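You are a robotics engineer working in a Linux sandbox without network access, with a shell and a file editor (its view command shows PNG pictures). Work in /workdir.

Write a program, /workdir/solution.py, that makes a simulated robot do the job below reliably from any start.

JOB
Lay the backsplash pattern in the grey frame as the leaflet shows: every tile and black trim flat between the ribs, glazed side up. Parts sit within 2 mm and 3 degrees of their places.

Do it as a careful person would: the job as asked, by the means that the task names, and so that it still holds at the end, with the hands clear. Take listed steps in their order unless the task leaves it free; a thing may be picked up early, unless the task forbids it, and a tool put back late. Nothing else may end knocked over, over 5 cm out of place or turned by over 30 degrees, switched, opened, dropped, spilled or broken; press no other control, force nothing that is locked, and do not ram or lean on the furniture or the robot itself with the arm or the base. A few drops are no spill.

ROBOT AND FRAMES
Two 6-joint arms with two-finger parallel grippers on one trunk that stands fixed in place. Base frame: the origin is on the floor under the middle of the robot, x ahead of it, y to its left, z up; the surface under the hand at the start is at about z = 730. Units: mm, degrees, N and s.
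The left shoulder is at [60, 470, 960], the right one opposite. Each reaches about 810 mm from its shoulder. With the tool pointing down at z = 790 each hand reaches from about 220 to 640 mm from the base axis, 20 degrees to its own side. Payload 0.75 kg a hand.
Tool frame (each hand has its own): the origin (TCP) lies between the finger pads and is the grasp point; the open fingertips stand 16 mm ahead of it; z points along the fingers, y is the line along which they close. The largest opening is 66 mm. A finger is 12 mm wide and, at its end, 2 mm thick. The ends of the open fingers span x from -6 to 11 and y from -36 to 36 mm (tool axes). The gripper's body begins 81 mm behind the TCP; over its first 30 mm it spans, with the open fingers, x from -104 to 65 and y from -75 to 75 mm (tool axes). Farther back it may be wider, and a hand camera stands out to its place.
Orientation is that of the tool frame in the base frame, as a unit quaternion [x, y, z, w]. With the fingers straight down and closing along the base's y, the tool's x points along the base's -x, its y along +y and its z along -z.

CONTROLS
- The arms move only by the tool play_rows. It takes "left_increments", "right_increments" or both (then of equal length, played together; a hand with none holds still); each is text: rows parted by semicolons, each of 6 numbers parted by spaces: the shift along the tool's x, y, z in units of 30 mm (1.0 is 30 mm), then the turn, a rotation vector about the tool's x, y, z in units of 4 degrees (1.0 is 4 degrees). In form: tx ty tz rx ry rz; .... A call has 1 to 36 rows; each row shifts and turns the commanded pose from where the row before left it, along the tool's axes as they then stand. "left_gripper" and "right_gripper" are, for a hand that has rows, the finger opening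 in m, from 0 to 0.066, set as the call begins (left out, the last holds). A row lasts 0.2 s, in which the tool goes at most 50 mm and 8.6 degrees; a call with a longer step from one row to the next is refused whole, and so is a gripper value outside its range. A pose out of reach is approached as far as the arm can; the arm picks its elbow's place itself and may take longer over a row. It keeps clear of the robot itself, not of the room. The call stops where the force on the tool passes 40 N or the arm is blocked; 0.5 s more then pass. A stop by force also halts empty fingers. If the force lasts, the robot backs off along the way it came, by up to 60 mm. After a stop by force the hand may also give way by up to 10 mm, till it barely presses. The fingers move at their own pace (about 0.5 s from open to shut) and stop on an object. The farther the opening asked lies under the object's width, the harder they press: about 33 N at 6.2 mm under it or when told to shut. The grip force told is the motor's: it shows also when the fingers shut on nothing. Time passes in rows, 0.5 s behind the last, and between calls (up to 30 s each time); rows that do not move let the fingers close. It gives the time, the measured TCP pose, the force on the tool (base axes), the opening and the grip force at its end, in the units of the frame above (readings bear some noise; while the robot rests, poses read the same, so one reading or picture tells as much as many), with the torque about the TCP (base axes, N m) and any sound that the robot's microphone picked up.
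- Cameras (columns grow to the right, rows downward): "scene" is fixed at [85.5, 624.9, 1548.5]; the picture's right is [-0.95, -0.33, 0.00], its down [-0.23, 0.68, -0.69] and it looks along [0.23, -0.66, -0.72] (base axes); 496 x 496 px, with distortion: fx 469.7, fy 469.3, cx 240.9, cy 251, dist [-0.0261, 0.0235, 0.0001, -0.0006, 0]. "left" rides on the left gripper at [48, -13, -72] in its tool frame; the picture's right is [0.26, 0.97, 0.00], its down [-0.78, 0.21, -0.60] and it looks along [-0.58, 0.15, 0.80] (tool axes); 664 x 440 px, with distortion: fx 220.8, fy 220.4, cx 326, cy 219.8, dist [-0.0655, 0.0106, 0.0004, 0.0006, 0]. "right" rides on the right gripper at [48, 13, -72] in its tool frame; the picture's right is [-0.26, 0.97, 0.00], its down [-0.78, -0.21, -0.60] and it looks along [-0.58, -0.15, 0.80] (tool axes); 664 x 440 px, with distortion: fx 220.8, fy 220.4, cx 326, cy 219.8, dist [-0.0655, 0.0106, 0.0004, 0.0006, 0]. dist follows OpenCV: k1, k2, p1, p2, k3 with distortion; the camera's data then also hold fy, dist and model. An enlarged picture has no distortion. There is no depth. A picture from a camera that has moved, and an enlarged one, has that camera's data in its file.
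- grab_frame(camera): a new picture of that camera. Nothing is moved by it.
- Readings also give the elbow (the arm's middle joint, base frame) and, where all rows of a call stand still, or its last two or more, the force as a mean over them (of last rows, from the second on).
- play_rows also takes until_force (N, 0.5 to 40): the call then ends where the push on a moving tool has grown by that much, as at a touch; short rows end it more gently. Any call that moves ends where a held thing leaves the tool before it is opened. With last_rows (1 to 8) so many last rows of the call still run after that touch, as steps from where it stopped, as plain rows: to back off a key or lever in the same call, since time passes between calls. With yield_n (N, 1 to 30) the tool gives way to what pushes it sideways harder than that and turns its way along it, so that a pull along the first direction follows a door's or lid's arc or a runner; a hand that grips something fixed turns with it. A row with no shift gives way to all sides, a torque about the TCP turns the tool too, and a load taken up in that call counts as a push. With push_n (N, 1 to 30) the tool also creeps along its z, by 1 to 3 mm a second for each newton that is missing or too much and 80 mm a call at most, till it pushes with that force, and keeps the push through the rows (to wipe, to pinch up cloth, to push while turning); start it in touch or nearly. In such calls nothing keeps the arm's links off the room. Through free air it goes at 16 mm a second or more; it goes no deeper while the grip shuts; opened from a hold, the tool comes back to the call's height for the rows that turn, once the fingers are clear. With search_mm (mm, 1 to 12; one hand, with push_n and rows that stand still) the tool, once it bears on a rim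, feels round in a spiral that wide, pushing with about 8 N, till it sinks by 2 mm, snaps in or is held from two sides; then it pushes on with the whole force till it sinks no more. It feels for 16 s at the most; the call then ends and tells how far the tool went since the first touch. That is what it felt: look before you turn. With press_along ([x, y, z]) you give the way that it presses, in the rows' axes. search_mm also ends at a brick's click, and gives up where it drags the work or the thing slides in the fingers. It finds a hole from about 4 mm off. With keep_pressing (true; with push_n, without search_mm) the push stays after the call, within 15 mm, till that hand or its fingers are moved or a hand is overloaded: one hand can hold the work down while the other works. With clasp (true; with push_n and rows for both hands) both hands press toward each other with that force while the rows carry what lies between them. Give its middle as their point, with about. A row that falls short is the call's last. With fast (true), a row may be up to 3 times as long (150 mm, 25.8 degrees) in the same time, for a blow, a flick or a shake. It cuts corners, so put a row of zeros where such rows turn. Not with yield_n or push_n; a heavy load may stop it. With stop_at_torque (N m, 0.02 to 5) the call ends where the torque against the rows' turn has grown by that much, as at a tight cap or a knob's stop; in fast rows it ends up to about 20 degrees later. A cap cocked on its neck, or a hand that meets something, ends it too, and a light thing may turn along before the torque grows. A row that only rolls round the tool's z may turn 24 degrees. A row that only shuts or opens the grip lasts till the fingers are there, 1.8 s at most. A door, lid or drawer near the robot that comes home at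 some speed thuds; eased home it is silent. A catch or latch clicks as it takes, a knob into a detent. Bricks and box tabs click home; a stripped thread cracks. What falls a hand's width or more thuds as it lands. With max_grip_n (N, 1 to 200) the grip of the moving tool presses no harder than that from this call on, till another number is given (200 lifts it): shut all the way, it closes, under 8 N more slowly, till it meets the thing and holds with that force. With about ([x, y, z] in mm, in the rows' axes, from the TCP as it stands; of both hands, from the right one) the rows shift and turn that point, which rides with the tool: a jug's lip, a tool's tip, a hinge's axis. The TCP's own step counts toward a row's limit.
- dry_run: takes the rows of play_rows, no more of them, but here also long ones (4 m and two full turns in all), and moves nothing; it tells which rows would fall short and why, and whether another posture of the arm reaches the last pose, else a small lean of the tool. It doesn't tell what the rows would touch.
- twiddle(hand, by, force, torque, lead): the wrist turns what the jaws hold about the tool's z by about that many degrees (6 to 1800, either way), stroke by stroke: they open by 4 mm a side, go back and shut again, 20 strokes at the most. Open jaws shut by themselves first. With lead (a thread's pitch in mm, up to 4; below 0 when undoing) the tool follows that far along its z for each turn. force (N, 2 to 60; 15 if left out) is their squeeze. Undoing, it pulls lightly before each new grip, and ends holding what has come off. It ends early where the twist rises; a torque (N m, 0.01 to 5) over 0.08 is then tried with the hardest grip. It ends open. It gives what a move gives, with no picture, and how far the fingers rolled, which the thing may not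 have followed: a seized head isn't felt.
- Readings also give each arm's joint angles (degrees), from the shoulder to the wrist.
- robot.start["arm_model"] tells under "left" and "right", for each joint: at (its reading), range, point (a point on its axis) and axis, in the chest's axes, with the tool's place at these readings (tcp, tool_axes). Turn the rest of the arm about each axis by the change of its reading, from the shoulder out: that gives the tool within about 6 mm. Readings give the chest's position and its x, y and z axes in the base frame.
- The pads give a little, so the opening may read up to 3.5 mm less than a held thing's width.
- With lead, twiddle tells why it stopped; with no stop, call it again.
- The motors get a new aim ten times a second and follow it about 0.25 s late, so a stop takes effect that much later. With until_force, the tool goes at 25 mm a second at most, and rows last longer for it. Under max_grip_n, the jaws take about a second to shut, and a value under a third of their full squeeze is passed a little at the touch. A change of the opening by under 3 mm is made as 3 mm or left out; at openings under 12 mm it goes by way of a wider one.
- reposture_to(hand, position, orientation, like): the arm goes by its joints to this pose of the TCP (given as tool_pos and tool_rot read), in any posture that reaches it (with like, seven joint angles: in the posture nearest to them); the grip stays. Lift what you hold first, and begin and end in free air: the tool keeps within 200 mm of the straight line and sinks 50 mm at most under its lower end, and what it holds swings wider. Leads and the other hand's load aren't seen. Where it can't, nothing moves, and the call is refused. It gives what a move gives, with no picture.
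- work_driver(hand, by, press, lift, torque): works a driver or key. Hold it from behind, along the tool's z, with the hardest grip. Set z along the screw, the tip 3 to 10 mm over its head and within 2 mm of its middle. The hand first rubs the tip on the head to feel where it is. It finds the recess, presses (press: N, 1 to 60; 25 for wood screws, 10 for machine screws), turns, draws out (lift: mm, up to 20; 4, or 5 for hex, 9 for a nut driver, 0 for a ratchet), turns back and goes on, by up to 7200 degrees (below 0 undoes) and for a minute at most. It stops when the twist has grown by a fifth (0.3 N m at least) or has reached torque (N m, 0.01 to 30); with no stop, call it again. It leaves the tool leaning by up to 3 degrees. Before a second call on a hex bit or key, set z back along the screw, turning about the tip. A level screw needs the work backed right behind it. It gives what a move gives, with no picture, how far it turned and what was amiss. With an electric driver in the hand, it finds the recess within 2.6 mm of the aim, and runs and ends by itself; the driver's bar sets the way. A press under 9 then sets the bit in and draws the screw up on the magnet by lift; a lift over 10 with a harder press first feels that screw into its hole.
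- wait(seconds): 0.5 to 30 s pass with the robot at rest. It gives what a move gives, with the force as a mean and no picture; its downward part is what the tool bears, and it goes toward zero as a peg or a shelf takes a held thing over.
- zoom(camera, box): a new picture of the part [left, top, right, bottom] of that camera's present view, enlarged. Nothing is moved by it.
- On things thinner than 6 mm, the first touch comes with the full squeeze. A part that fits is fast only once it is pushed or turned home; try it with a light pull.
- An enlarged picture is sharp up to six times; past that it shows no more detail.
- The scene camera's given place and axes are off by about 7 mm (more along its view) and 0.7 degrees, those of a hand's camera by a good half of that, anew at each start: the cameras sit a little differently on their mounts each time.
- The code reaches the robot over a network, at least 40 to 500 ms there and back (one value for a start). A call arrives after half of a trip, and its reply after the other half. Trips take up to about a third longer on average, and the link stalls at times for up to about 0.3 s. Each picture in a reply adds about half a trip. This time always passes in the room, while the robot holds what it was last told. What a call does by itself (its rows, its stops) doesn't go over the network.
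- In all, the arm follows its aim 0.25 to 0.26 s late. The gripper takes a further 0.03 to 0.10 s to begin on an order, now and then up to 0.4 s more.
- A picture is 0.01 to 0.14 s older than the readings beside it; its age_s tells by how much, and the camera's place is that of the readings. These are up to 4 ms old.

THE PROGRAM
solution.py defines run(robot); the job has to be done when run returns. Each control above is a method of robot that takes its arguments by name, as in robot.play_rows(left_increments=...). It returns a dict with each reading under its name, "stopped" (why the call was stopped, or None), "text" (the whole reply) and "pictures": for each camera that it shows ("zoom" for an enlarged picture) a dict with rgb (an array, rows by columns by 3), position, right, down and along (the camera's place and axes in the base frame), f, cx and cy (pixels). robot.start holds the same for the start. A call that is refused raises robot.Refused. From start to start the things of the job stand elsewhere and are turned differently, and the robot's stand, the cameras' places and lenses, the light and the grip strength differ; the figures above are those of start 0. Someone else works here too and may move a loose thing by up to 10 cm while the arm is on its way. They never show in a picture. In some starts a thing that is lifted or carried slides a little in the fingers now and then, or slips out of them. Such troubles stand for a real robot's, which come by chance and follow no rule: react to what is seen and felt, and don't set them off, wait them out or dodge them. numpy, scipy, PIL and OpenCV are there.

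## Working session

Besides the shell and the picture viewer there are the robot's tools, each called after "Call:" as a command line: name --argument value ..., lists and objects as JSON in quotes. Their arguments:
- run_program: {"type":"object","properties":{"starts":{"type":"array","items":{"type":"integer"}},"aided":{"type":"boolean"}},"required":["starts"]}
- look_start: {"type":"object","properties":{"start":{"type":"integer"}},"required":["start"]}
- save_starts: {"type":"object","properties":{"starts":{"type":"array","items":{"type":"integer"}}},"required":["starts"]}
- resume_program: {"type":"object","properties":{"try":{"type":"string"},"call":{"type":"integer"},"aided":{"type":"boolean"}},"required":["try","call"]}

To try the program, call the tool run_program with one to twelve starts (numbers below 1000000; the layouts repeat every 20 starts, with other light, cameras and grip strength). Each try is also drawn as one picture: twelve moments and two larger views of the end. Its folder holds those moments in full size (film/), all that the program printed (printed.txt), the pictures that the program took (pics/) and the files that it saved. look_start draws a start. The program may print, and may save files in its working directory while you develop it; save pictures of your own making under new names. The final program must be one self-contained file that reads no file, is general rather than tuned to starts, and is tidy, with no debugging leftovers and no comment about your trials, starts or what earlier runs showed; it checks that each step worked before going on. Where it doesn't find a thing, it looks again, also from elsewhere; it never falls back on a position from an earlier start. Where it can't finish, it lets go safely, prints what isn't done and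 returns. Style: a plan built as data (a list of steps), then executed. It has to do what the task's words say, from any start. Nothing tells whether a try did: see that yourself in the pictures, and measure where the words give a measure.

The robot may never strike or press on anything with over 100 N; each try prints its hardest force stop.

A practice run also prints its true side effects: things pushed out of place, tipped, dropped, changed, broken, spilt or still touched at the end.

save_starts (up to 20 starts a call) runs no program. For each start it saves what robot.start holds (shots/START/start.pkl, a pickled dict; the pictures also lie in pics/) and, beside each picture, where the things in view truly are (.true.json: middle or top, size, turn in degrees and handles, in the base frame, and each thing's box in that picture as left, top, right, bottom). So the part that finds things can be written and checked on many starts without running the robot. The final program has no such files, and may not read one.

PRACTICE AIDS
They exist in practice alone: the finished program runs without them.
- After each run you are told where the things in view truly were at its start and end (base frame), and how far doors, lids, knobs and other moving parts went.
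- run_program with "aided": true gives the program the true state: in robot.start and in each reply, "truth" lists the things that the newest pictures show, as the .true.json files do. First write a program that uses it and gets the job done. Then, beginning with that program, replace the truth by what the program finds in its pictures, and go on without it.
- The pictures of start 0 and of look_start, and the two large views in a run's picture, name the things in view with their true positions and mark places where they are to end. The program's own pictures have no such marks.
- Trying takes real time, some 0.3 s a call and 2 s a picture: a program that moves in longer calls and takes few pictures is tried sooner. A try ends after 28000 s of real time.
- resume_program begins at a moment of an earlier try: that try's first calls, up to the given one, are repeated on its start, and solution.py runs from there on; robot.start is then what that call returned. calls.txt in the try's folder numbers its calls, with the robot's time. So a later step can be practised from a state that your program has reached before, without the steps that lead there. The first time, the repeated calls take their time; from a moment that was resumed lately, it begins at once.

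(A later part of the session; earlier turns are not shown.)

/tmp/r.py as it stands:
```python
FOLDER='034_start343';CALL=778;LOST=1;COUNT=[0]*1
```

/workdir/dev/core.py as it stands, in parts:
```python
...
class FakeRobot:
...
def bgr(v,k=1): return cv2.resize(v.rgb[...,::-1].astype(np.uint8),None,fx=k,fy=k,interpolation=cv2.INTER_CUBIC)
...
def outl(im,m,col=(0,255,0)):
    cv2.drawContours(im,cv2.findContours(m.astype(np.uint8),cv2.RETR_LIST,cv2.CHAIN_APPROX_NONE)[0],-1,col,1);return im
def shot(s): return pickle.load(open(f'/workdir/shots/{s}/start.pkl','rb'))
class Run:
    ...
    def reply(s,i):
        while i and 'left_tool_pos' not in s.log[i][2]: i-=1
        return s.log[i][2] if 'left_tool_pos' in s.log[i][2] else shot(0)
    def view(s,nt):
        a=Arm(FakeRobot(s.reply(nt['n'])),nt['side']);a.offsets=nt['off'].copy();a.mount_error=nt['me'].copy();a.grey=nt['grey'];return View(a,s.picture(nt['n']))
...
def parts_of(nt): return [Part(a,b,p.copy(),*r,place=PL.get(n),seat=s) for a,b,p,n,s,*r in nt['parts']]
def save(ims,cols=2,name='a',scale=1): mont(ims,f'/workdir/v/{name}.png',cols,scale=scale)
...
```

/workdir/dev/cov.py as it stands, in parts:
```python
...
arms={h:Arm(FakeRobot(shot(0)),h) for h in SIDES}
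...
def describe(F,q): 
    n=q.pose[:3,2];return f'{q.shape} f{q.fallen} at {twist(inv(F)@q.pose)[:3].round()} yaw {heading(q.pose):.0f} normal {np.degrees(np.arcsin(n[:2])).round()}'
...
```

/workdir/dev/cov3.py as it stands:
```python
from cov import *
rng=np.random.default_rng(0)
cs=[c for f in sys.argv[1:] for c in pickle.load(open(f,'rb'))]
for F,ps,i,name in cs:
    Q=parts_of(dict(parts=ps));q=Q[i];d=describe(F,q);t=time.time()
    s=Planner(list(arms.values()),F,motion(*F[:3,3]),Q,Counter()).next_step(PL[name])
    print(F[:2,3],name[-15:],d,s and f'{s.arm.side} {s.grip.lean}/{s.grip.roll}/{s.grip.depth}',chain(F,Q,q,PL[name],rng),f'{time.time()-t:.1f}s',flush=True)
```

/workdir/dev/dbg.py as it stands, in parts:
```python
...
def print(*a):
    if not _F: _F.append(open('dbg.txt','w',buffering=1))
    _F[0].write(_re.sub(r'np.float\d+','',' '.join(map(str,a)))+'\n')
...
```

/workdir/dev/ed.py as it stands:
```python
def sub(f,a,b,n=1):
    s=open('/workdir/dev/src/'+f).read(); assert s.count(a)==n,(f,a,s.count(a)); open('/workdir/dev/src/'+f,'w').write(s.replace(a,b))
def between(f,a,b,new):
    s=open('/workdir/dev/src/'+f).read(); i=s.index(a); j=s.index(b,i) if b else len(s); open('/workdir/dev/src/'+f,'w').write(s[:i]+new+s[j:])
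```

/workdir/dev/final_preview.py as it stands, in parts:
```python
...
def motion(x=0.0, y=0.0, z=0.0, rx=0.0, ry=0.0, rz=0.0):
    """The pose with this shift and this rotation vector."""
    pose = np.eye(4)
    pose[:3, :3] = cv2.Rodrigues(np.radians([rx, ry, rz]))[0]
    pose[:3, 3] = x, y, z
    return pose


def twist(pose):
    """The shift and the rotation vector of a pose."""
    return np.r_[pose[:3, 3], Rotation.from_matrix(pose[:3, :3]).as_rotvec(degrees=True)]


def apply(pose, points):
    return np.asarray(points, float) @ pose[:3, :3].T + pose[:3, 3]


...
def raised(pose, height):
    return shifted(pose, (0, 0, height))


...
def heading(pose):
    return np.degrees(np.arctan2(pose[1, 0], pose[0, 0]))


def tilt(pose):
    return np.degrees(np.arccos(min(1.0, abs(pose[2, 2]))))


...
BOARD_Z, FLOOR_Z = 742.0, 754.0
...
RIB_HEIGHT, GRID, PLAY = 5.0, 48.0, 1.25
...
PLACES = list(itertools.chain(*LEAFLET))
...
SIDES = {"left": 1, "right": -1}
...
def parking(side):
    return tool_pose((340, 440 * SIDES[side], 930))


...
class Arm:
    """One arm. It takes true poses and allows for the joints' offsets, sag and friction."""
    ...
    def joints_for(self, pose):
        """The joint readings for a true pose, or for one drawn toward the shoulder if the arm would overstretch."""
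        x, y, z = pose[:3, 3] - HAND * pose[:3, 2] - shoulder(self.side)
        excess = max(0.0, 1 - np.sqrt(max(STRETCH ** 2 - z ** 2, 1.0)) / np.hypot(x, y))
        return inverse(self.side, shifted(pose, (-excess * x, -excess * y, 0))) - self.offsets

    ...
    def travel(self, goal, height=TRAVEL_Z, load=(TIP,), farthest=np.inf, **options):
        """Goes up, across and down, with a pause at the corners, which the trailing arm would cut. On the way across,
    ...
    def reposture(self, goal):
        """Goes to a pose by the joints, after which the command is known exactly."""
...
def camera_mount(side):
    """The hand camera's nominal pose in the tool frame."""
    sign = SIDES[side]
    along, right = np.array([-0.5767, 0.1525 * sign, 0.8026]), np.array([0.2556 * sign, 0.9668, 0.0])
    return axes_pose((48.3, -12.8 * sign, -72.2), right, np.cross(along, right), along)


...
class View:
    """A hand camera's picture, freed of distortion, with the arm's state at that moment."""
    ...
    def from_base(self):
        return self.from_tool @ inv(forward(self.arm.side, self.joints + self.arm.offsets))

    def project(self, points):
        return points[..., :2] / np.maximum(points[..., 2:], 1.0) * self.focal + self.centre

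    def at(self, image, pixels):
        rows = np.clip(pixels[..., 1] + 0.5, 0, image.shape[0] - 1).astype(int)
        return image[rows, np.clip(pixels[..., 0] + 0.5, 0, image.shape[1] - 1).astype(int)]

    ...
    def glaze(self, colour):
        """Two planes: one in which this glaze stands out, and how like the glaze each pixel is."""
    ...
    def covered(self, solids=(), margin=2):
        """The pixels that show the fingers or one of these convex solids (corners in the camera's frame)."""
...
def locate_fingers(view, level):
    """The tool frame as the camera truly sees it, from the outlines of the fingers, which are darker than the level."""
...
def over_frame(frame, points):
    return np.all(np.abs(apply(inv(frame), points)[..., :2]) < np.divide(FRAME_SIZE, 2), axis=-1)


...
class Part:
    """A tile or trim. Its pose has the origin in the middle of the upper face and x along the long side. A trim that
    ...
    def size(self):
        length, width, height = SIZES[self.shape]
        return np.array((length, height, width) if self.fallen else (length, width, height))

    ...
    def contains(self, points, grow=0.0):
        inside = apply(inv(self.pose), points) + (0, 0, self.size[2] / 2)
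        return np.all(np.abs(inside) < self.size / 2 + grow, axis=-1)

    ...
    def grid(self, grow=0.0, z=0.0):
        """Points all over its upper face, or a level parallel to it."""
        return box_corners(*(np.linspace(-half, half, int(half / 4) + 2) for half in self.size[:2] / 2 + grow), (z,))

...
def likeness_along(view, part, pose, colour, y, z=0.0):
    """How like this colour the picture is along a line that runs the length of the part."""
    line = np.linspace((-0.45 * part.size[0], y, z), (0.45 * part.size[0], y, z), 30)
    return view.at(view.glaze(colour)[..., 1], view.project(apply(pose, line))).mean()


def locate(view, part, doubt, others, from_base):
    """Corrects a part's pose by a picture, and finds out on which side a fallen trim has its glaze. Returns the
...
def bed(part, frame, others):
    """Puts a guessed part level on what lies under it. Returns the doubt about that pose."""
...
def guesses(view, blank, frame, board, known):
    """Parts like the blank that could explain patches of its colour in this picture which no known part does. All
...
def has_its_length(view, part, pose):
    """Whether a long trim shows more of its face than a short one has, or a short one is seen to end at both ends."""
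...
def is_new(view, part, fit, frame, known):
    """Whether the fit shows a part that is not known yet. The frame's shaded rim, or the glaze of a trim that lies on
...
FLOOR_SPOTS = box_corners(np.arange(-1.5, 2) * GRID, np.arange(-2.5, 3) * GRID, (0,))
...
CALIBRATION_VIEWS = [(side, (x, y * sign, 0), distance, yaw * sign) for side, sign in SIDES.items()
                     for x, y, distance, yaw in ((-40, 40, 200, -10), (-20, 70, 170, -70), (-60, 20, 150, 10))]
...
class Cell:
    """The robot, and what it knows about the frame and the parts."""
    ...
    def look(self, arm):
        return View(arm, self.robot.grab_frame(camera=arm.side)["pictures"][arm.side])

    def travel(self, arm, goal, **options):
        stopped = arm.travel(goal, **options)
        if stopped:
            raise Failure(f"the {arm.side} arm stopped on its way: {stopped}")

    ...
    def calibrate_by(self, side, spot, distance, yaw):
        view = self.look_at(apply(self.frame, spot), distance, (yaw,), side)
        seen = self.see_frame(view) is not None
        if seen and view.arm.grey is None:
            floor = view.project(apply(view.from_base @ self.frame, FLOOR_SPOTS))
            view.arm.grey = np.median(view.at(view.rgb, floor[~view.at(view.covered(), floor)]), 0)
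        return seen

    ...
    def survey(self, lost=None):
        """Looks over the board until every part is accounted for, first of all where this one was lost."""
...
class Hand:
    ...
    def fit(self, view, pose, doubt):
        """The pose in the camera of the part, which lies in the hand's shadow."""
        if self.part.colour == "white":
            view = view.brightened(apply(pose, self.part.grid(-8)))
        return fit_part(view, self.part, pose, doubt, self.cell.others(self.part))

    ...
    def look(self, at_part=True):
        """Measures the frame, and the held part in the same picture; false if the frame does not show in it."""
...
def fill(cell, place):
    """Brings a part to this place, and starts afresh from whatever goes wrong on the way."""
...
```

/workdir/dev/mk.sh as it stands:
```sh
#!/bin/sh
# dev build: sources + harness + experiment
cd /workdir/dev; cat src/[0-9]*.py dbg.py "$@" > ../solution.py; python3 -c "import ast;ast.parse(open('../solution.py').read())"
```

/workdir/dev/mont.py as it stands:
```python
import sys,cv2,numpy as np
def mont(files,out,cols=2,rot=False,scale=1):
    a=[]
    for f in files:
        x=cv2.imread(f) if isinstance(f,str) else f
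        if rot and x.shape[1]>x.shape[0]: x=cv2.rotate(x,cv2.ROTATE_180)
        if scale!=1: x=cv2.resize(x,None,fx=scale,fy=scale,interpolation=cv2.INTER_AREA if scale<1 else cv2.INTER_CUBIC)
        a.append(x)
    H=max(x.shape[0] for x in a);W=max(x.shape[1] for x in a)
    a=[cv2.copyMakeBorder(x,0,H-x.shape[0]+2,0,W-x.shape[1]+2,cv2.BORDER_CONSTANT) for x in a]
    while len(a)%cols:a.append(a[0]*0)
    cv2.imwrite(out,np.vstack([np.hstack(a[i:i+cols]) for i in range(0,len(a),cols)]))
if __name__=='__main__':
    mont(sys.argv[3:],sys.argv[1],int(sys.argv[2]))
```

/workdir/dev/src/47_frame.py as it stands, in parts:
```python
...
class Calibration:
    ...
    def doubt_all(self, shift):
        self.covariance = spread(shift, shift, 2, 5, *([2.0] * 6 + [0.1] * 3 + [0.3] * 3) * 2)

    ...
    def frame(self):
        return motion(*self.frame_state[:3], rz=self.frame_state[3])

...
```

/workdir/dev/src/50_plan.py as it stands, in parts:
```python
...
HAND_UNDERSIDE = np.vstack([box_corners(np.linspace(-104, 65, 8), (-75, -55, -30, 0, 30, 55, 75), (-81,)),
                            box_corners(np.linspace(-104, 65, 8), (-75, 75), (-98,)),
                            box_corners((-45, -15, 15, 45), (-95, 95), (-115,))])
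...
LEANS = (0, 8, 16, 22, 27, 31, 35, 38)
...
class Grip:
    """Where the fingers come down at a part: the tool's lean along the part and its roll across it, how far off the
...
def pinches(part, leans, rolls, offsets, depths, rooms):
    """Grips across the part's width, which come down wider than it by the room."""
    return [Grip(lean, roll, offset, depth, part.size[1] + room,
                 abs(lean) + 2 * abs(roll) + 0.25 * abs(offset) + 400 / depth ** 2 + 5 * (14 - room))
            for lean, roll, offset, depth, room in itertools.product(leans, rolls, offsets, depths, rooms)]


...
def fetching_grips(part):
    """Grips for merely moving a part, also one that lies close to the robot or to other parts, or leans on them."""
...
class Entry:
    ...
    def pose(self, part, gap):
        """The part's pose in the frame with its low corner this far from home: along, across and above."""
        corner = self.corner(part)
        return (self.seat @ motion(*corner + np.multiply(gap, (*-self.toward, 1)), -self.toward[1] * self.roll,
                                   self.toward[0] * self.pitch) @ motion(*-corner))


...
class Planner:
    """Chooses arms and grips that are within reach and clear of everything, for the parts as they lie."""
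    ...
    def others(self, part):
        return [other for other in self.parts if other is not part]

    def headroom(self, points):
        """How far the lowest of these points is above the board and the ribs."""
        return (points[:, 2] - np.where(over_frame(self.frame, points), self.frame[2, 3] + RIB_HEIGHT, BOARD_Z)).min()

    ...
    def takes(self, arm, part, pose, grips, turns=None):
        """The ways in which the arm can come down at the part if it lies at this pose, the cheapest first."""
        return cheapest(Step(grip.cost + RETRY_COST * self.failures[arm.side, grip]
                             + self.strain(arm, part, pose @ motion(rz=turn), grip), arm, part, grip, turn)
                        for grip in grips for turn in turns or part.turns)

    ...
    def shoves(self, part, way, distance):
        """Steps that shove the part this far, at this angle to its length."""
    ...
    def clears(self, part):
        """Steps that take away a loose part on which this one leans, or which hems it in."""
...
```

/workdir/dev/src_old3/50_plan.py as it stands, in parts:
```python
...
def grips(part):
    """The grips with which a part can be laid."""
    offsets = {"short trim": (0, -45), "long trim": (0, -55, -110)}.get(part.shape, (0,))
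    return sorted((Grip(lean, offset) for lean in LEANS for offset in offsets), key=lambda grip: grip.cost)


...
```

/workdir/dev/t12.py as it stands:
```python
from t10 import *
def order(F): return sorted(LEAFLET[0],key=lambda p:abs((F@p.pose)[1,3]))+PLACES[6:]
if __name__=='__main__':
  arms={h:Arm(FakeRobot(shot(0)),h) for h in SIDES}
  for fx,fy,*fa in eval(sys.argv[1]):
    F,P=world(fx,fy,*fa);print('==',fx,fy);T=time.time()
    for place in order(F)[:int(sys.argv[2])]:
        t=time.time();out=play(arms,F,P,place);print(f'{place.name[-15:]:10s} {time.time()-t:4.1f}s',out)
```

View /workdir/v/a.png

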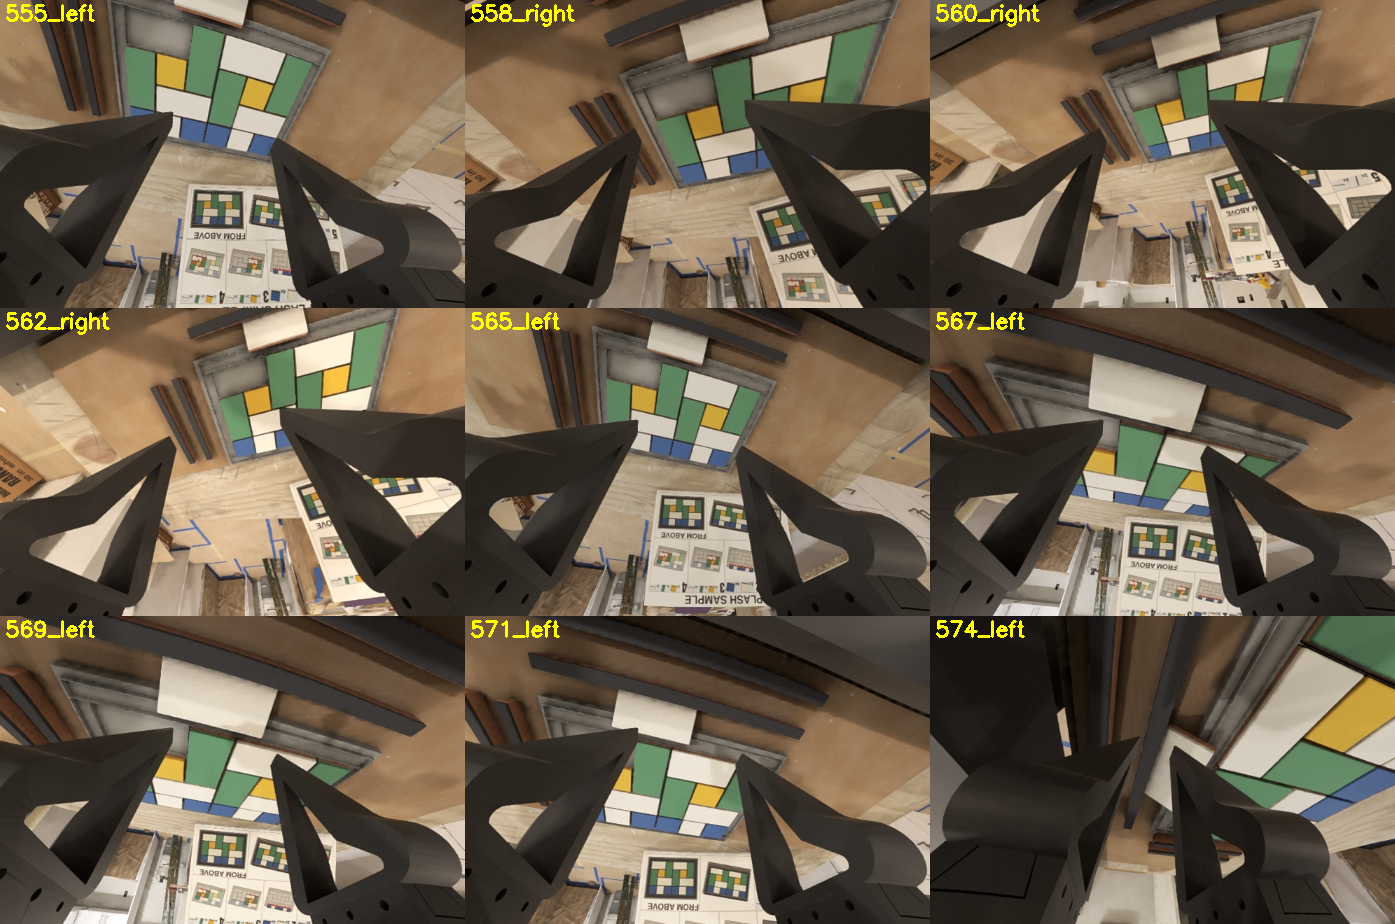

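```bash
cd /workdir/dev && python3 - <<'E'
from ed import *
between('50_plan.py','def fetching_grips(part):','def shoving_grips','''def fetching_grips(part):
    """Grips for merely moving a part, also one that lies close to the robot or to other parts, or leans on them."""
    offsets = (-25,) if part.fallen else (0, 12, -12) if part.shape == "square" else (0, 25, -25)
    depths = (6.0,) if part.fallen else (11.0, 6.5) if part.is_trim else (8.0, 5.0, 3.5)
    rolls, rolled_depth = ((10, 15, 20, 26), depths[-1]) if part.is_trim else ((5, 10), 7.5)
    return (pinches(part, LEANS + (-15, -25) * int(tilt(part.pose) > 12), (0,), offsets, depths, (14, 8))
            + pinches(part, (0, 16, 27, 35), (*rolls, *np.negative(rolls)), offsets[:1], (rolled_depth,), (8,)))


''')
between('50_plan.py','''        shifts = [*itertools.product((15, 30, 50)''','''    def clears(self''','''        longest = max(50.0, 0.6 * part.size[0])
        lengthwise = (0.38 * part.size[0], longest) if part.is_trim else (80, 120, 170, 230)
        shifts = [*itertools.product((15, 30, 50), (0, 90, 180, 270)), *itertools.product(lengthwise, (0, 180))]
        for easy_or_all, (distance, way) in itertools.product((grips[:12], grips), shifts):
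            goal = part.pose @ motion(*distance * motion(rz=way)[:3, 0])
            if not over_frame(self.frame, apply(goal, part.grid())).any():
                goal = motion(*goal[:2, 3], BOARD_Z + part.size[2], rz=heading(goal))
            if (not any(other.contains(apply(goal, part.grid(-2, -4))).any() for other in self.others(part))
                    and self.headroom(apply(goal, part.grid(-2, -part.size[2]))) > -RIB_HEIGHT - 3
                    and any(self.takes(arm, part, goal, easy_or_all) for arm in self.arms)):
                steps = self.shoves(part, way, min(distance, longest) + 2)
                if steps:
                    return steps
        return []

''')
E
export OMP_NUM_THREADS=1; python3 cov3.py bad_1008.pkl bad_ring_1.pkl bad_ring_2.pkl bad_tile_1.pkl | tail -n +4 > /tmp/c1.txt & python3 cov3.py bad_tile_2.pkl bad_trim_1.pkl bad_trim_2.pkl > /tmp/c2.txt; wait; cat /tmp/c1.txt /tmp/c2.txt
```

```text
[405.  40.] row 4, column 5 long f0 at [-131.  -26.   10.] yaw 90 normal [-27.  -0.] left 20/-24/7.0 sL 3.1s
[405. -60.] row 1, column 3 square f0 at [-129.  134.   10.] yaw -2 normal [-28.   1.] right 0/0/5.0 L!OTHER 0.2s
[405. -60.] row 2, column 1 long f0 at [-124.  -85.   13.] yaw 87 normal [-31.  -0.] right -20/24/7.0 sL 2.5s
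[405.  40.] row 3, column 4 long f0 at [-124. -140.   13.] yaw 78 normal [-25.  -0.] right 0/24/7.0 sL 4.3s
[412.  82.] row 1, column 3 square f0 at [ -73. -175.   12.] yaw -7 normal [  2. -27.] right 0/0/8.0 p!L!OTHER 4.5s
[455.  90.] row 3, column 2 square f0 at [ -97. -180.    9.] yaw -2 normal [ -1. -26.] right 8/0/8.0 p!L!OTHER 2.9s
[455.  90.] row 3, column 2 square f0 at [-125.   41.   13.] yaw 66 normal [-26.   0.] right 8/0/8.0 p!L!OTHER 2.8s
[505. -10.] row 2, column 3 long f0 at [-128.  -99.   11.] yaw 94 normal [-27.  -0.] left 22/0/5.0 L!OTHER 0.2s
[555.  90.] row 1, column 4 square f0 at [ -38. -230.   11.] yaw -0 normal [ 0. 31.] right 22/0/8.0 p!L!OTHER 3.4s
[412.  82.] row 3, column 4 long f0 at [-22. 198.   0.] yaw 6 normal [0. 0.] left 20/0/7.0 spL 4.3s
[455. -10.] row 3, column 1 long f0 at [ -2. 193.   6.] yaw -3 normal [ -1. -17.] left 20/0/7.0 sL 4.9s
[555.  90.] row 1, column 5 square f0 at [ 73. -73.  17.] yaw -8 normal [ 0. -0.] None NONE 20.3s
[555.  90.] row 1, column 6 square f0 at [  82. -114.   21.] yaw -1 normal [ -0. -10.] None NONE 22.8s
[555.  90.] row 1, column 6 square f0 at [  80. -117.   17.] yaw -3 normal [ 0. -0.] None NONE 17.7s
[555.  90.] row 1, column 4 square f0 at [ 79. -21.  17.] yaw 17 normal [-0.  0.] None NONE 20.1s
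[555.  90.] row 1, column 3 square f0 at [-116. -267.   11.] yaw 35 normal [-24. -17.] right -25/0/8.0 pL 2.7s
[555.  40.] row 1, column 4 square f0 at [ 64. -36.  17.] yaw -7 normal [-0. -0.] None NONE 18.7s
[555.  40.] row 1, column 5 square f0 at [ 82. -79.  17.] yaw 7 normal [-0.  0.] None NONE 22.4s
[555.  40.] row 1, column 6 square f0 at [  69. -172.   13.] yaw 4 normal [  0. -32.] right 30/-12/7.0 sL!OTHER 2.6s
[405. -60.] near trim long trim f-1 at [-217.   -1.    2.] yaw 90 normal [0. 0.] None NONE 7.7s
[455. -10.] far trim long trim f-1 at [111.  -4.  19.] yaw 87 normal [ 0. -0.] left 35/10/6.0 UL 1.8s
[455. -10.] right trim short trim f1 at [ -12. -154.   17.] yaw -0 normal [-0. 25.] None NONE 5.2s
[505. -10.] far trim long trim f0 at [112.  -6.  27.] yaw 93 normal [20. -0.] None NONE 9.6s
[555.  90.] far trim long trim f1 at [136.   3.   8.] yaw -88 normal [28. -0.] left 0/0/6.5 L!OTHER 2.7s
[555.  40.] far trim long trim f1 at [109.   3.  19.] yaw -92 normal [0. 0.] None NONE 3.9s
[555.  40.] right trim short trim f0 at [   9. -176.    8.] yaw -0 normal [0. 0.] None NONE 10.5s
```

```bash
cd /workdir/dev && python3 - <<'E'
from cov import *
cs=pickle.load(open('bad_tile_2.pkl','rb'))
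for F,ps,i,name in cs[:4]+cs[5:7]:
    Q=parts_of(dict(parts=ps));q=Q[i];pl=Planner(list(arms.values()),F,motion(*F[:3,3]),Q,Counter());print(F[:2,3],describe(F,q),q.pose[:3,3])
    for lean,roll in ((31,0),(38,0),(44,0),(50,0),(38,5),(38,10),(44,5)):
        best=None
        for a in arms.values():
            for t in q.turns:
              for sg in (1,-1):
                for off in (0,-12,12):
                    g=Grip(lean,roll*sg,off,5+roll/4,53,0);tool=q.pose@motion(rz=t)@g.tool;j=a.joints_for(tool);j2=a.joints_for(raised(tool,32))
                    if abs(j[5])<165 and (best is None or j[2]>best[0][2]): best=(j,j2,pl.headroom(apply(tool,HAND_UNDERSIDE)),off,a.side)
        print('   ',lean,roll,best[0].round()[[1,2,4]],best[1].round()[[1,2]],round(best[2]),best[3:])
print(shot(0)['arm_model']['left'])
E
```

```text
[555.  90.] square f0 at [ 73. -73.  17.] yaw -8 normal [ 0. -0.] [627.6   17.25 771.  ]
    31 0 [ 71.  27. 101.] [68. 27.] 74 (-12, 'left')
    38 0 [ 73.  27. 114.] [70. 27.] 66 (-12, 'left')
    44 0 [71. 34. 45.] [67. 35.] 38 (-12, 'left')
    50 0 [68. 43. 38.] [64. 44.] 26 (-12, 'left')
    38 5 [72. 30. 47.] [68. 30.] 41 (-12, 'left')
    38 10 [68. 38. 39.] [65. 38.] 33 (-12, 'left')
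    44 5 [67. 41. 38.] [64. 42.] 30 (-12, 'left')
[555.  90.] square f0 at [  82. -114.   21.] yaw -1 normal [ -0. -10.] [636.99 -23.78 774.71]
    31 0 [ 71.  27. 104.] [68. 27.] 69 (-12, 'right')
    38 0 [ 75.  27. 114.] [72. 27.] 50 (0, 'left')
    44 0 [70. 35. 42.] [66. 36.] 36 (-12, 'right')
    50 0 [68. 41. 39.] [65. 43.] 20 (-12, 'right')
    38 5 [69. 35. 41.] [66. 36.] 43 (-12, 'right')
    38 10 [66. 43. 33.] [62. 43.] 38 (-12, 'right')
    44 5 [67. 43. 35.] [63. 43.] 32 (-12, 'right')
[555.  90.] square f0 at [  80. -117.   17.] yaw -3 normal [ 0. -0.] [635.44 -27.22 771.  ]
    31 0 [ 71.  27. 107.] [68. 27.] 79 (0, 'left')
    38 0 [73. 27. 56.] [70. 27.] 49 (0, 'left')
    44 0 [74. 27. 62.] [71. 27.] 38 (12, 'left')
    50 0 [76. 27. 50.] [72. 27.] 26 (-12, 'left')
    38 5 [ 73.  27. 113.] [70. 27.] 58 (12, 'right')
    38 10 [73. 27. 63.] [70. 27.] 41 (12, 'left')
    44 5 [ 74.  27. 109.] [71. 27.] 47 (-12, 'left')
[555.  90.] square f0 at [ 79. -21.  17.] yaw 17 normal [-0.  0.] [633.8   68.71 771.  ]
    31 0 [71. 27. 67.] [68. 27.] 62 (0, 'left')
    38 0 [70. 33. 54.] [67. 33.] 49 (-12, 'left')
    44 0 [67. 42. 48.] [63. 43.] 38 (-12, 'left')
    50 0 [65. 48. 45.] [62. 49.] 26 (-12, 'left')
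    38 5 [66. 42. 46.] [62. 42.] 41 (-12, 'left')
    38 10 [63. 49. 39.] [59. 49.] 33 (-12, 'left')
    44 5 [64. 49. 42.] [60. 49.] 30 (-12, 'left')
[555.  40.] square f0 at [ 64. -36.  17.] yaw -7 normal [-0. -0.] [619.13   4.3  771.  ]
    31 0 [71. 27. 63.] [68. 27.] 62 (0, 'right')
    38 0 [73. 27. 53.] [70. 27.] 49 (-12, 'left')
    44 0 [74. 27. 49.] [70. 28.] 38 (-12, 'left')
    50 0 [70. 38. 42.] [66. 39.] 26 (-12, 'left')
    38 5 [ 73.  27. 103.] [70. 27.] 41 (-12, 'left')
    38 10 [70. 34. 42.] [66. 34.] 33 (-12, 'left')
    44 5 [70. 36. 42.] [66. 37.] 30 (-12, 'left')
[555.  40.] square f0 at [ 82. -79.  17.] yaw 7 normal [-0.  0.] [637.49 -39.34 771.  ]
    31 0 [71. 27. 65.] [68. 27.] 62 (0, 'left')
    38 0 [73. 27. 62.] [70. 27.] 49 (12, 'left')
    44 0 [68. 40. 42.] [64. 40.] 38 (-12, 'right')
    50 0 [66. 47. 37.] [62. 48.] 26 (-12, 'right')
    38 5 [68. 36. 44.] [65. 36.] 43 (-12, 'right')
    38 10 [66. 43. 37.] [62. 43.] 37 (-12, 'right')
    44 5 [65. 45. 36.] [62. 46.] 32 (-12, 'right')
{'at': [56.91, 40.13, 0.0, 43.24, 0.02, 97.7, 56.56], 'range': [[-175.0, 175.0], [-104.0, 70.0], [0.0, 0.0], [2.0, 178.0], [-175.0, 175.0], [-105.0, 126.0], [-175.0, 175.0]], 'point': [[60.0, 470.0, -48.0], [60.0, 470.0, 0.0], [60.0, 470.0, 0.0], [190.4, 269.9, 191.0], [298.9, 103.4, 214.1], [353.1, 20.2, 225.6], [352.0, 21.8, 120.9]], 'axis': [[0.0, 0.0, -1.0], [0.8378, 0.5459, 0.0], [0.0, 0.0, 0.0], [0.8378, 0.5459, 0.0], [-0.5423, 0.8322, -0.1154], [0.8379, 0.5459, -0.0004], [0.0105, -0.0155, 0.9998]], 'slides': [False, False, False, False, False, False, False], 'tcp': [351.1, 23.3, 25.9], 'tool_axes': [[-0.9999, 0.0053, 0.0098], [0.0054, 0.9999, 0.0154], [-0.0098, 0.0154, -0.9998]]}
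```

```bash
cd /workdir/dev && python3 - <<'E'
from ed import *
between('50_plan.py','def fetching_grips(part):','def shoving_grips','''def fetching_grips(part):
    """Grips for merely moving a part, also one that lies close to the robot or to other parts, or leans on them."""
    offsets = (-25,) if part.fallen else (0, 12, -12) if part.shape == "square" else (0, 25, -25)
    depths = (6.0,) if part.fallen else (11.0, 6.5) if part.is_trim else (8.0, 5.0, 3.5)
    upright = pinches(part, LEANS + (-15, -25) * int(tilt(part.pose) > 12), (0,), offsets, depths, (14, 8))
    if part.is_trim:
        rolls = (10, -10, 15, -15, 20, -20, 26, -26)
        return upright + pinches(part, (0, 16, 27, 35), rolls, offsets[:1], depths[-1:], (8,))
    return upright + pinches(part, (0, 22, 38, 44) * part.stray, (5, -5, 9, -9), offsets, (7.0,), (8,))


''')
E
export OMP_NUM_THREADS=1; python3 cov3.py bad_tile_2.pkl > /tmp/c2.txt & python3 cov3.py bad_trim_1.pkl bad_trim_2.pkl > /tmp/c1.txt;  wait; cat /tmp/c1.txt /tmp/c2.txt
```

```text
[405. -60.] near trim long trim f-1 at [-217.   -1.    2.] yaw 90 normal [0. 0.] None NONE 10.3s
[455. -10.] far trim long trim f-1 at [111.  -4.  19.] yaw 87 normal [ 0. -0.] left 35/10/6.0 UL 1.9s
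[455. -10.] right trim short trim f1 at [ -12. -154.   17.] yaw -0 normal [-0. 25.] None NONE 5.8s
[505. -10.] far trim long trim f0 at [112.  -6.  27.] yaw 93 normal [20. -0.] None NONE 10.4s
[555.  90.] far trim long trim f1 at [136.   3.   8.] yaw -88 normal [28. -0.] left 0/0/6.5 L!OTHER 2.8s
[555.  40.] far trim long trim f1 at [109.   3.  19.] yaw -92 normal [0. 0.] None NONE 4.2s
[555.  40.] right trim short trim f0 at [   9. -176.    8.] yaw -0 normal [0. 0.] None NONE 12.2s
[555.  90.] row 1, column 5 square f0 at [ 73. -73.  17.] yaw -8 normal [ 0. -0.] None NONE 26.2s
[555.  90.] row 1, column 6 square f0 at [  82. -114.   21.] yaw -1 normal [ -0. -10.] right 44/5/7.0 pL 2.3s
[555.  90.] row 1, column 6 square f0 at [  80. -117.   17.] yaw -3 normal [ 0. -0.] None NONE 25.4s
[555.  90.] row 1, column 4 square f0 at [ 79. -21.  17.] yaw 17 normal [-0.  0.] left 44/5/7.0 pL 2.5s
[555.  90.] row 1, column 3 square f0 at [-116. -267.   11.] yaw 35 normal [-24. -17.] right -25/0/8.0 pL 3.0s
[555.  40.] row 1, column 4 square f0 at [ 64. -36.  17.] yaw -7 normal [-0. -0.] right 38/-24/3.5 ss 3.3s
[555.  40.] row 1, column 5 square f0 at [ 82. -79.  17.] yaw 7 normal [-0.  0.] right 44/5/7.0 pL 1.9s
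[555.  40.] row 1, column 6 square f0 at [  69. -172.   13.] yaw 4 normal [  0. -32.] right 22/-9/7.0 pL 2.1s
```

```bash
cd /workdir/dev && cat > e40.py <<'E'
def main(robot):
    import pickle
    start=dict(robot.start)
    if 'left_tool_pos' not in start: start=dict(robot.wait(seconds=0.5))
    start['pictures']={h:robot.grab_frame(camera=h)['pictures'][h] for h in SIDES};robot.start=start
    cell=Cell(robot)
    for h,arm in cell.arms.items():
        arm.travel(parking(h));arm.reposture(parking(h));v=cell.look(arm)
        arm.mount_error=twist(camera_mount(h)@max([locate_fingers(v,l) for l in (85,125)],key=lambda f:f.support).pose)
        arm.grey=np.array(GREY[h],float)
    cell.calibration.frame_state[:2]=FRAME;cell.calibration.doubt_all(8);cell.board=cell.frame
    for pl in PLACES[:LAID]: cell.parts.append(Part(pl.colour,pl.shape,cell.frame@pl.pose,0,True,pl,pl.pose))
    for v in CALIBRATION_VIEWS: print(cell.calibrate_by(*v))
    cell.survey()
    for place in PLACES[LAID:LAID+COUNT]: fill(cell,place)
    for arm in cell.arms.values(): arm.travel(parking(arm.side))
E
python3 - <<'E'
import cv2,numpy as np,glob
fs=sorted(glob.glob('/workdir/runs/040_start1008/pics/*.png'))
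print([f.split('/')[-1] for f in fs[:16]])
im=cv2.imread('/workdir/runs/040_start1008/pics/555_left.png')[...,::-1];print(im[85:105,205:240].reshape(-1,3).mean(0))
im=cv2.imread('/workdir/runs/040_start1008/pics/558_right.png')[...,::-1];print(im[118:145,290:335].reshape(-1,3).mean(0))
E
```

```text
['000_left.png', '000_right.png', '000_scene.png', '002_left.png', '004_right.png', '007_left.png', '009_left.png', '012_left.png', '016_right.png', '018_right.png', '021_right.png', '025_left.png', '028_left.png', '030_left.png', '033_left.png', '035_left.png']
[142.16571429 142.53142857  75.00428571]
[118.23045267 108.35390947  94.09465021]
```

```bash
cd /workdir/dev && cat > grey.py <<'E'
from core import *
d=sys.argv[1];F=motion(*eval(sys.argv[2]),754);G={}
for h in SIDES:
    f=sorted(glob.glob(f'/workdir/runs/{d}/pics/*_{h}.png'))[2];p=json.load(open(f[:-4]+'.json'));p['rgb']=cv2.imread(f)[...,::-1].copy()
    v=View(Arm(FakeRobot(shot(0)),h),p);u=v.project(apply(v.from_base@F,FLOOR_SPOTS));G[h]=np.median(v.at(v.rgb,u[~v.at(v.covered(),u)]),0).round().tolist()
print(f'GREY={G};FRAME={sys.argv[2]}')
E
python3 grey.py 040_start1008 "(405,40)" > /tmp/r.py; echo "LAID=15;COUNT=2" >> /tmp/r.py; cat /tmp/r.py; ./mk.sh /tmp/r.py e40.py
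```

```text
GREY={'left': [150.0, 143.0, 131.0], 'right': [165.0, 154.0, 138.0]};FRAME=(405,40)
LAID=15;COUNT=2
```

Call:
resume_program --try "040_start1008" --call 564 --aided true

```text
start 1008: the program ran to its end; ended at 2084 s after 544 calls; force stops 0; side effects: none; picture: runs/041_start1008/film.png
truly, at the start (base frame, mm): setting frame middle [405.0, 40.0, 750.0], turned -90.0 degrees; long tile middle [355.0, 279.0, 748.0], turned 3.0 degrees; long tile middle [339.0, 459.0, 748.0], turned -97.0 degrees; long tile middle [468.0, 381.0, 748.0], turned 1.0 degrees; long tile middle [237.0, 279.0, 748.0], turned 2.0 degrees; square tile middle [395.0, -285.0, 748.0], turned -93.0 degrees; long tile middle [355.0, 362.0, 748.0], turned 3.0 degrees; long tile middle [473.0, 279.0, 748.0], turned -2.0 degrees; long tile middle [237.0, 362.0, 748.0], turned 0.0 degrees; long tile middle [473.0, 445.0, 748.0], turned 2.0 degrees; square tile middle [315.0, -365.0, 748.0], turned -93.0 degrees; square tile middle [235.0, -285.0, 748.0], turned -87.0 degrees; square tile middle [395.0, -365.0, 748.0], turned -92.0 degrees; square tile middle [475.0, -285.0, 748.0], turned -90.0 degrees; square tile middle [235.0, -365.0, 748.0], turned -88.0 degrees; square tile middle [475.0, -365.0, 748.0], turned -93.0 degrees
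truly, at the end (base frame, mm): setting frame middle [405.0, 40.0, 750.0], turned -90.0 degrees; long tile middle [429.0, -8.0, 760.0], turned -90.0 degrees; long tile middle [405.0, -80.0, 760.0], turned 0.0 degrees; long tile middle [357.0, 160.0, 760.0], turned 0.0 degrees; long tile middle [333.0, -56.0, 760.0], turned -90.0 degrees; square tile middle [381.0, 112.0, 760.0], turned -1.0 degrees; long tile middle [333.0, 88.0, 760.0], turned -90.0 degrees; long tile middle [405.0, 64.0, 760.0], turned 0.0 degrees; long tile middle [357.0, 16.0, 760.0], turned 0.0 degrees; long tile middle [429.0, 136.0, 760.0], turned -90.0 degrees; square tile middle [381.0, -32.0, 760.0], turned 0.0 degrees; square tile middle [477.0, 160.0, 760.0], turned 0.0 degrees; square tile middle [477.0, 112.0, 760.0], turned 0.0 degrees; square tile middle [477.0, 16.0, 760.0], turned 0.0 degrees; square tile middle [477.0, -80.0, 760.0], turned 0.0 degrees; square tile middle [477.0, -32.0, 760.0], turned 180.0 degrees
calls 544 s 1412
```

```bash
cd /workdir/runs/041_start1008; grep -n "STEP\|found\|Could\|Trace\|Error\|: the\|survey\|SEAT\|True\|False" dbg.txt | cut -c1-170 | head -50; cat /workdir/dev/dig.py
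```

```text
2:True
4:True
6:True
8:True
10:True
12:True
14:True
42:      found white long 0 [277.22  14.42 761.55 -22.21 -22.8   88.63]
64:      found black short trim 0 [ 401.22 -212.43  761.59   -0.02   -0.5     0.77]
129:      found black short trim 0 [ 399.37 -165.59  762.12    0.     -0.03    0.58]
195:      found black long trim 0 [ 364.29  245.72  762.94    0.45    0.03 -179.51]
358:   survey missing {('black', 'long trim'): 1} 19
359:   STEP white long tile at row 4, column 5 shove right -20/0/34.5/7.0 call 198 -32
367:white long tile at row 4, column 5: the part is not where it should be
376:      found white long 0 [267.18  16.   759.37 -15.19 -15.65  89.7 ]
594:   survey missing {('black', 'long trim'): 1} 19
595:   STEP white long tile at row 4, column 5 shove left -20/0/34.5/7.0 call 395 -17
603:   STEP white long tile at row 4, column 5 shove left 20/0/-58.5/7.0 call 407 57.8
611:   STEP white long tile at row 4, column 5 shove right -10/0/58.5/7.0 call 417 -57.8
619:   STEP white long tile at row 4, column 5 shove right -20/0/58.5/7.0 call 430 -17
627:   STEP white long tile at row 4, column 5 put_down right 0/0/-25/8.0 call 446 
636:   STEP white long tile at row 4, column 5 lay right 0/0/0/5.0 call 462 (array([1, 1]), 13, 90, (3.5))
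658:   SEAT white long tile at row 4, column 5 [0.16 0.56 0.34] [ 0.01  0.26  0.06 -0.66  0.02  0.37] [0.43 0.42 0.57 1.12 0.78 0.27] TRUE [0. 0. 0.] yaw 0 tilt 0 frame [
659:   STEP far trim lay left 0/0/0/6.5 call 487 (array([ 1, -1]), 12, -90, (63.800000000000004))
686:   SEAT far trim [59.78  2.32  6.31] [-59.71  -1.42   3.57  -0.     0.99   0.32] [0.65 0.47 0.34 0.17 0.15 0.19] 
687:   STEP far trim shove left 20/0/-171.5/11.0 call 530 63.96270298200602
695:   SEAT far trim [0.32 1.   0.51] [ 0.3  -0.5   0.47 -0.   -0.01  0.18] [0.66 0.46 0.34 0.17 0.15 0.2 ] 
import sys,glob,re
for d in sorted(glob.glob(f'/workdir/runs/{int(sys.argv[1]):03d}_start{sys.argv[2] if len(sys.argv)>2 else "*"}')):
    L=open((glob.glob(d+'/dbg.txt')+[d+'/printed.txt'])[0]).read().split('\n');print('==',d.split('/')[-1],[l for l in L if l.startswith('calls')],[l for l in L if l.startswith('checkpoint')][-1:])
    out=[];place=None
    for l in L:
        l=re.sub(r'np.float\d+','',l)
        if l.startswith('   STEP'):
            m=re.match(r'   STEP (.*?) (lay|put_down|stand_up|shove|clear_away) (\w+) (\S+) call (\d+)',l);name=m[1].replace(' tile at row ',' r').replace(', column ','c')
            if name!=place: out.append([name]);place=name
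            out[-1].append(f'{m[2]}:{m[3][0]}@{m[5]}')
        elif l.startswith('   [stopped]'): out and out[-1].append('SLIP!' if 'held thing' in l else 'STOP!')
        elif l and not l.startswith(('   ','checkpoint','calls')): (out[-1] if out else print(l) or []).append('<'+('drop' if 'INJECTED' in l else 'slip' if 'held thing' in l or 'on its way: stopped in row' in l and 'force' not in l else l[l.find(':')+1:][:60].strip())+'>' if not l.startswith('Could') else '<<'+l[:100]+'>>')
    for o in out:
        acts=[a.split(':')[0] for a in o[1:]]
        normal=(['lay'],['put_down','lay']) if 'trim' not in o[0] else (['lay','shove'],['put_down','lay','shove'])
        if acts not in normal: print('  ',' '.join(o))
```

```bash
cd /workdir/dev && cat > q102.py <<'E'
from core import *
r=Run(int(sys.argv[1]),int(sys.argv[2]));a,b=int(sys.argv[3]),int(sys.argv[4]);T=motion(*eval(sys.argv[5]),762,rz=90);ims=[]
for nt in r.notes:
    if not a<=nt['n']<=b: continue
    v=r.view(nt);ps=parts_of(nt);p=Part('black','long trim',T.copy(),0,True);X=apply(v.from_base@T,p.grid(-2));u=v.project(X);vis=np.mean((X[:,2]>15)&~v.at(v.covered(),u))
    if vis<0.4: continue
    F=nt['frame'];gs=[g for g in guesses(v,Part('black','long trim',None,0,True),F,motion(*F[:3,3]),ps)];out=[]
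    for g in gs:
        if abs(g.pose[0,3]-T[0,3])>20: continue
        g0=g.pose[:3,3].round();d=bed(g,F,ps);fit=locate(v,g,d,ps,v.from_base)
        if fit:
            near=np.sign(inv(fit.pose)[1,3]);cl=[round(float(likeness_along(v,g,fit.pose,'clay',*s)),2) for s in((-near*13,0),(near*7,-10))]
            out.append((g0,round(fit.support,2),fit.agreeing,cl,has_its_length(v,g,fit.pose),is_new(v,g,fit,F,ps)))
        else: out.append((g0,None))
    print(nt['n'],nt['side'],f'vis {vis:.2f} eye',apply(inv(v.from_base@T),np.zeros(3)).round(),len(gs),out)
    if len(ims)<6 and vis>0.7: im=bgr(v);outl(im,v.glaze('black')[...,1]>0.5);cv2.putText(im,str(nt['n']),(40,60),0,0.7,(0,255,255),2);ims.append(im[20:330,20:-20])
save(ims,2)
E
python3 q102.py 41 1008 10 197 "(203,40)"
```

```text
36 left vis 1.00 eye [-36.   4. 313.] 7 [(array([188., 238., 762.]), None), (array([205.,  38., 762.]), 0.99, 236, [0.24, 0.0], np.True_, False), (array([188., 238., 762.]), None), (array([205.,  38., 762.]), 0.99, 236, [0.24, 0.0], np.True_, False), (array([205.,  38., 762.]), 0.99, 236, [0.24, 0.0], np.True_, False)]
55 right vis 0.56 eye [-313.    2.  312.] 4 [(array([206.,  44., 762.]), 1.0, 135, [0.21, 0.0], np.False_, np.False_), (array([206.,  44., 762.]), 1.0, 135, [0.21, 0.0], np.False_, np.False_), (array([206.,  44., 762.]), 1.0, 135, [0.21, 0.0], np.False_, np.False_)]
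57 right vis 0.90 eye [-208.    1.  314.] 5 [(array([207.,  36., 762.]), 1.0, 203, [0.33, 0.0], np.True_, False), (array([207.,  36., 762.]), 1.0, 203, [0.33, 0.0], np.True_, False), (array([207.,  36., 762.]), 1.0, 203, [0.33, 0.0], np.True_, False)]
59 right vis 1.00 eye [-105.    5.  315.] 10 [(array([207.,  45., 762.]), 0.99, 236, [0.29, 0.0], np.True_, False), (array([207.,  45., 762.]), 0.99, 236, [0.29, 0.0], np.True_, False), (array([207.,  45., 762.]), 0.99, 236, [0.29, 0.0], np.True_, False)]
63 right vis 0.42 eye [-338. -199.   79.] 2 []
66 left vis 1.00 eye [  3.  12. 317.] 6 [(array([207., 239., 762.]), None), (array([204.,  39., 762.]), 0.95, 225, [0.16, 0.0], np.True_, False), (array([191., 238., 762.]), None), (array([204.,  39., 762.]), 0.95, 225, [0.16, 0.0], np.True_, False), (array([204.,  39., 762.]), 0.95, 225, [0.16, 0.0], np.True_, False)]
68 left vis 1.00 eye [110.  12. 318.] 6 [(array([204.,  39., 762.]), 1.0, 237, [0.17, 0.0], np.True_, False), (array([204.,  39., 762.]), 1.0, 237, [0.17, 0.0], np.True_, False), (array([204.,  39., 762.]), 1.0, 237, [0.17, 0.0], np.True_, False)]
70 left vis 0.96 eye [215.  16. 320.] 9 [(array([203.,  43., 762.]), 1.0, 217, [0.21, 0.0], np.True_, False), (array([203.,  43., 762.]), 1.0, 217, [0.21, 0.0], np.True_, False), (array([203.,  43., 762.]), 1.0, 217, [0.21, 0.0], np.True_, False)]
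72 left vis 0.63 eye [320.  14. 320.] 5 [(array([202.,  38., 762.]), 1.0, 145, [0.14, 0.0], np.False_, np.False_), (array([202.,  38., 762.]), 1.0, 145, [0.14, 0.0], np.False_, np.False_), (array([202.,  38., 762.]), 1.0, 145, [0.14, 0.0], np.False_, np.False_)]
90 left vis 0.61 eye [ 370. -164.   88.] 1 []
120 left vis 0.99 eye [409. -93. 314.] 4 [(array([201.,  65., 762.]), 0.93, 86, [0.01, 0.14], np.True_, False), (array([201.,  65., 762.]), 0.93, 86, [0.01, 0.14], np.True_, False), (array([201.,  65., 762.]), 0.93, 86, [0.01, 0.14], np.True_, False)]
126 left vis 0.95 eye [-24. -48. 321.] 6 [(array([205.,  42., 762.]), 0.99, 212, [0.0, 0.0], np.True_, False), (array([205.,  42., 762.]), 0.99, 212, [0.0, 0.0], np.True_, False), (array([205.,  42., 762.]), 0.99, 212, [0.0, 0.0], np.True_, False)]
129 right vis 0.98 eye [-398.  -97.  311.] 4 [(array([204.,  42., 762.]), 1.0, 93, [0.03, 0.04], np.True_, False), (array([204.,  42., 762.]), 1.0, 93, [0.03, 0.04], np.True_, False), (array([204.,  42., 762.]), 1.0, 93, [0.03, 0.04], np.True_, False)]
135 right vis 0.97 eye [-397.  -37.  314.] 7 [(array([204.,  47., 762.]), 1.0, 116, [0.01, 0.0], np.True_, False), (array([204.,  47., 762.]), 1.0, 116, [0.01, 0.0], np.True_, False), (array([204.,  47., 762.]), 1.0, 116, [0.01, 0.0], np.True_, False)]
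137 right vis 1.00 eye [-261.  -37.  312.] 7 [(array([204.,  45., 762.]), 1.0, 206, [0.01, 0.0], np.True_, False), (array([204.,  45., 762.]), 1.0, 206, [0.01, 0.0], np.True_, False), (array([204.,  45., 762.]), 1.0, 206, [0.01, 0.0], np.True_, False)]
139 right vis 1.00 eye [-182.  -32.  313.] 9 [(array([204.,  48., 762.]), 1.0, 238, [0.0, 0.0], np.True_, False), (array([204.,  48., 762.]), 1.0, 238, [0.0, 0.0], np.True_, False), (array([204.,  48., 762.]), 1.0, 238, [0.0, 0.0], np.True_, False)]
144 left vis 0.93 eye [ 323. -134.  129.] 3 []
147 right vis 1.00 eye [-76. -29. 314.] 7 [(array([203.,  43., 762.]), 1.0, 237, [0.0, 0.0], np.True_, False), (array([203.,  43., 762.]), 1.0, 237, [0.0, 0.0], np.True_, False), (array([203.,  43., 762.]), 1.0, 237, [0.0, 0.0], np.True_, False)]
150 left vis 0.89 eye [ 15. -34. 319.] 5 [(array([204.,  37., 762.]), 1.0, 205, [0.0, 0.0], np.True_, False), (array([204.,  37., 762.]), 1.0, 205, [0.0, 0.0], np.True_, False), (array([204.,  37., 762.]), 1.0, 205, [0.0, 0.0], np.True_, False)]
152 left vis 0.69 eye [ 89. -35. 315.] 4 [(array([203.,  34., 776.]), 0.99, 171, [0.0, 0.0], np.False_, np.False_), (array([203.,  34., 776.]), 0.99, 171, [0.0, 0.0], np.False_, np.False_), (array([202.,  35., 776.]), 0.99, 171, [0.0, 0.0], np.False_, np.False_)]
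154 left vis 1.00 eye [192. -31. 318.] 5 [(array([202.,  40., 762.]), 0.98, 197, [0.0, 0.0], np.True_, False), (array([202.,  40., 762.]), 0.98, 197, [0.0, 0.0], np.True_, False), (array([201.,  40., 762.]), 0.98, 197, [0.0, 0.0], np.True_, False)]
156 left vis 1.00 eye [269. -36. 316.] 8 [(array([201.,  47., 762.]), 1.0, 202, [0.01, 0.0], np.True_, False), (array([201.,  47., 762.]), 1.0, 202, [0.01, 0.0], np.True_, False), (array([201.,  47., 762.]), 1.0, 202, [0.01, 0.0], np.True_, False)]
161 right vis 0.84 eye [-476. -148.  310.] 3 [(array([204.,  19., 762.]), None), (array([204.,  19., 762.]), None), (array([204.,  19., 762.]), None)]
163 right vis 0.51 eye [-371. -146.  310.] 4 [(array([209.,   9., 776.]), None), (array([209.,   9., 776.]), None), (array([209.,   9., 776.]), None)]
167 right vis 0.42 eye [-160. -145.  309.] 5 [(array([203.,  44., 762.]), 1.0, 87, [0.0, 0.34], np.False_, np.False_), (array([203.,  44., 762.]), 1.0, 87, [0.0, 0.34], np.False_, np.False_), (array([203.,  44., 762.]), 1.0, 87, [0.0, 0.34], np.False_, np.False_)]
170 left vis 0.59 eye [  68. -149.  311.] 4 [(array([203.,  86., 762.]), 1.0, 120, [0.0, 0.67], np.False_, np.False_), (array([203.,  86., 762.]), 1.0, 120, [0.0, 0.67], np.False_, np.False_), (array([203.,  86., 762.]), 1.0, 120, [0.0, 0.67], np.False_, np.False_)]
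172 left vis 0.47 eye [ 173. -149.  308.] 5 [(array([210.,  42., 776.]), 1.0, 101, [0.0, 0.46], np.False_, np.False_), (array([210.,  42., 776.]), 1.0, 101, [0.0, 0.46], np.False_, np.False_), (array([210.,  42., 776.]), 1.0, 101, [0.0, 0.46], np.False_, np.False_)]
176 left vis 0.51 eye [ 382. -146.  313.] 3 [(array([201.,  60., 762.]), None), (array([201.,  60., 762.]), None), (array([201.,  60., 762.]), None)]
178 left vis 0.86 eye [ 488. -144.  314.] 3 [(array([200.,  54., 762.]), None), (array([200.,  54., 762.]), None), (array([200.,  54., 762.]), None)]
187 right vis 0.51 eye [-214. -266.  295.] 5 [(array([ 208., -103.,  762.]), 0.93, 110, [0.0, 0.54], np.False_, np.False_), (array([ 208., -103.,  762.]), 0.93, 110, [0.0, 0.54], np.False_, np.False_), (array([ 208., -103.,  762.]), 0.93, 110, [0.0, 0.54], np.False_, np.False_)]
190 left vis 0.66 eye [ 123. -268.  296.] 4 [(array([204.,  19., 762.]), 0.97, 142, [0.0, 0.72], np.False_, np.False_), (array([205., -44., 762.]), 0.97, 139, [0.0, 0.73], np.False_, np.False_), (array([205., -44., 762.]), 0.97, 139, [0.0, 0.73], np.False_, np.False_)]
192 left vis 0.61 eye [ 174. -269.  307.] 4 [(array([214., 122., 776.]), 0.95, 121, [0.0, 0.65], np.False_, np.False_), (array([214., 122., 776.]), 0.95, 121, [0.0, 0.65], np.False_, np.False_), (array([214., 122., 776.]), 0.95, 121, [0.0, 0.65], np.False_, np.False_)]
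```

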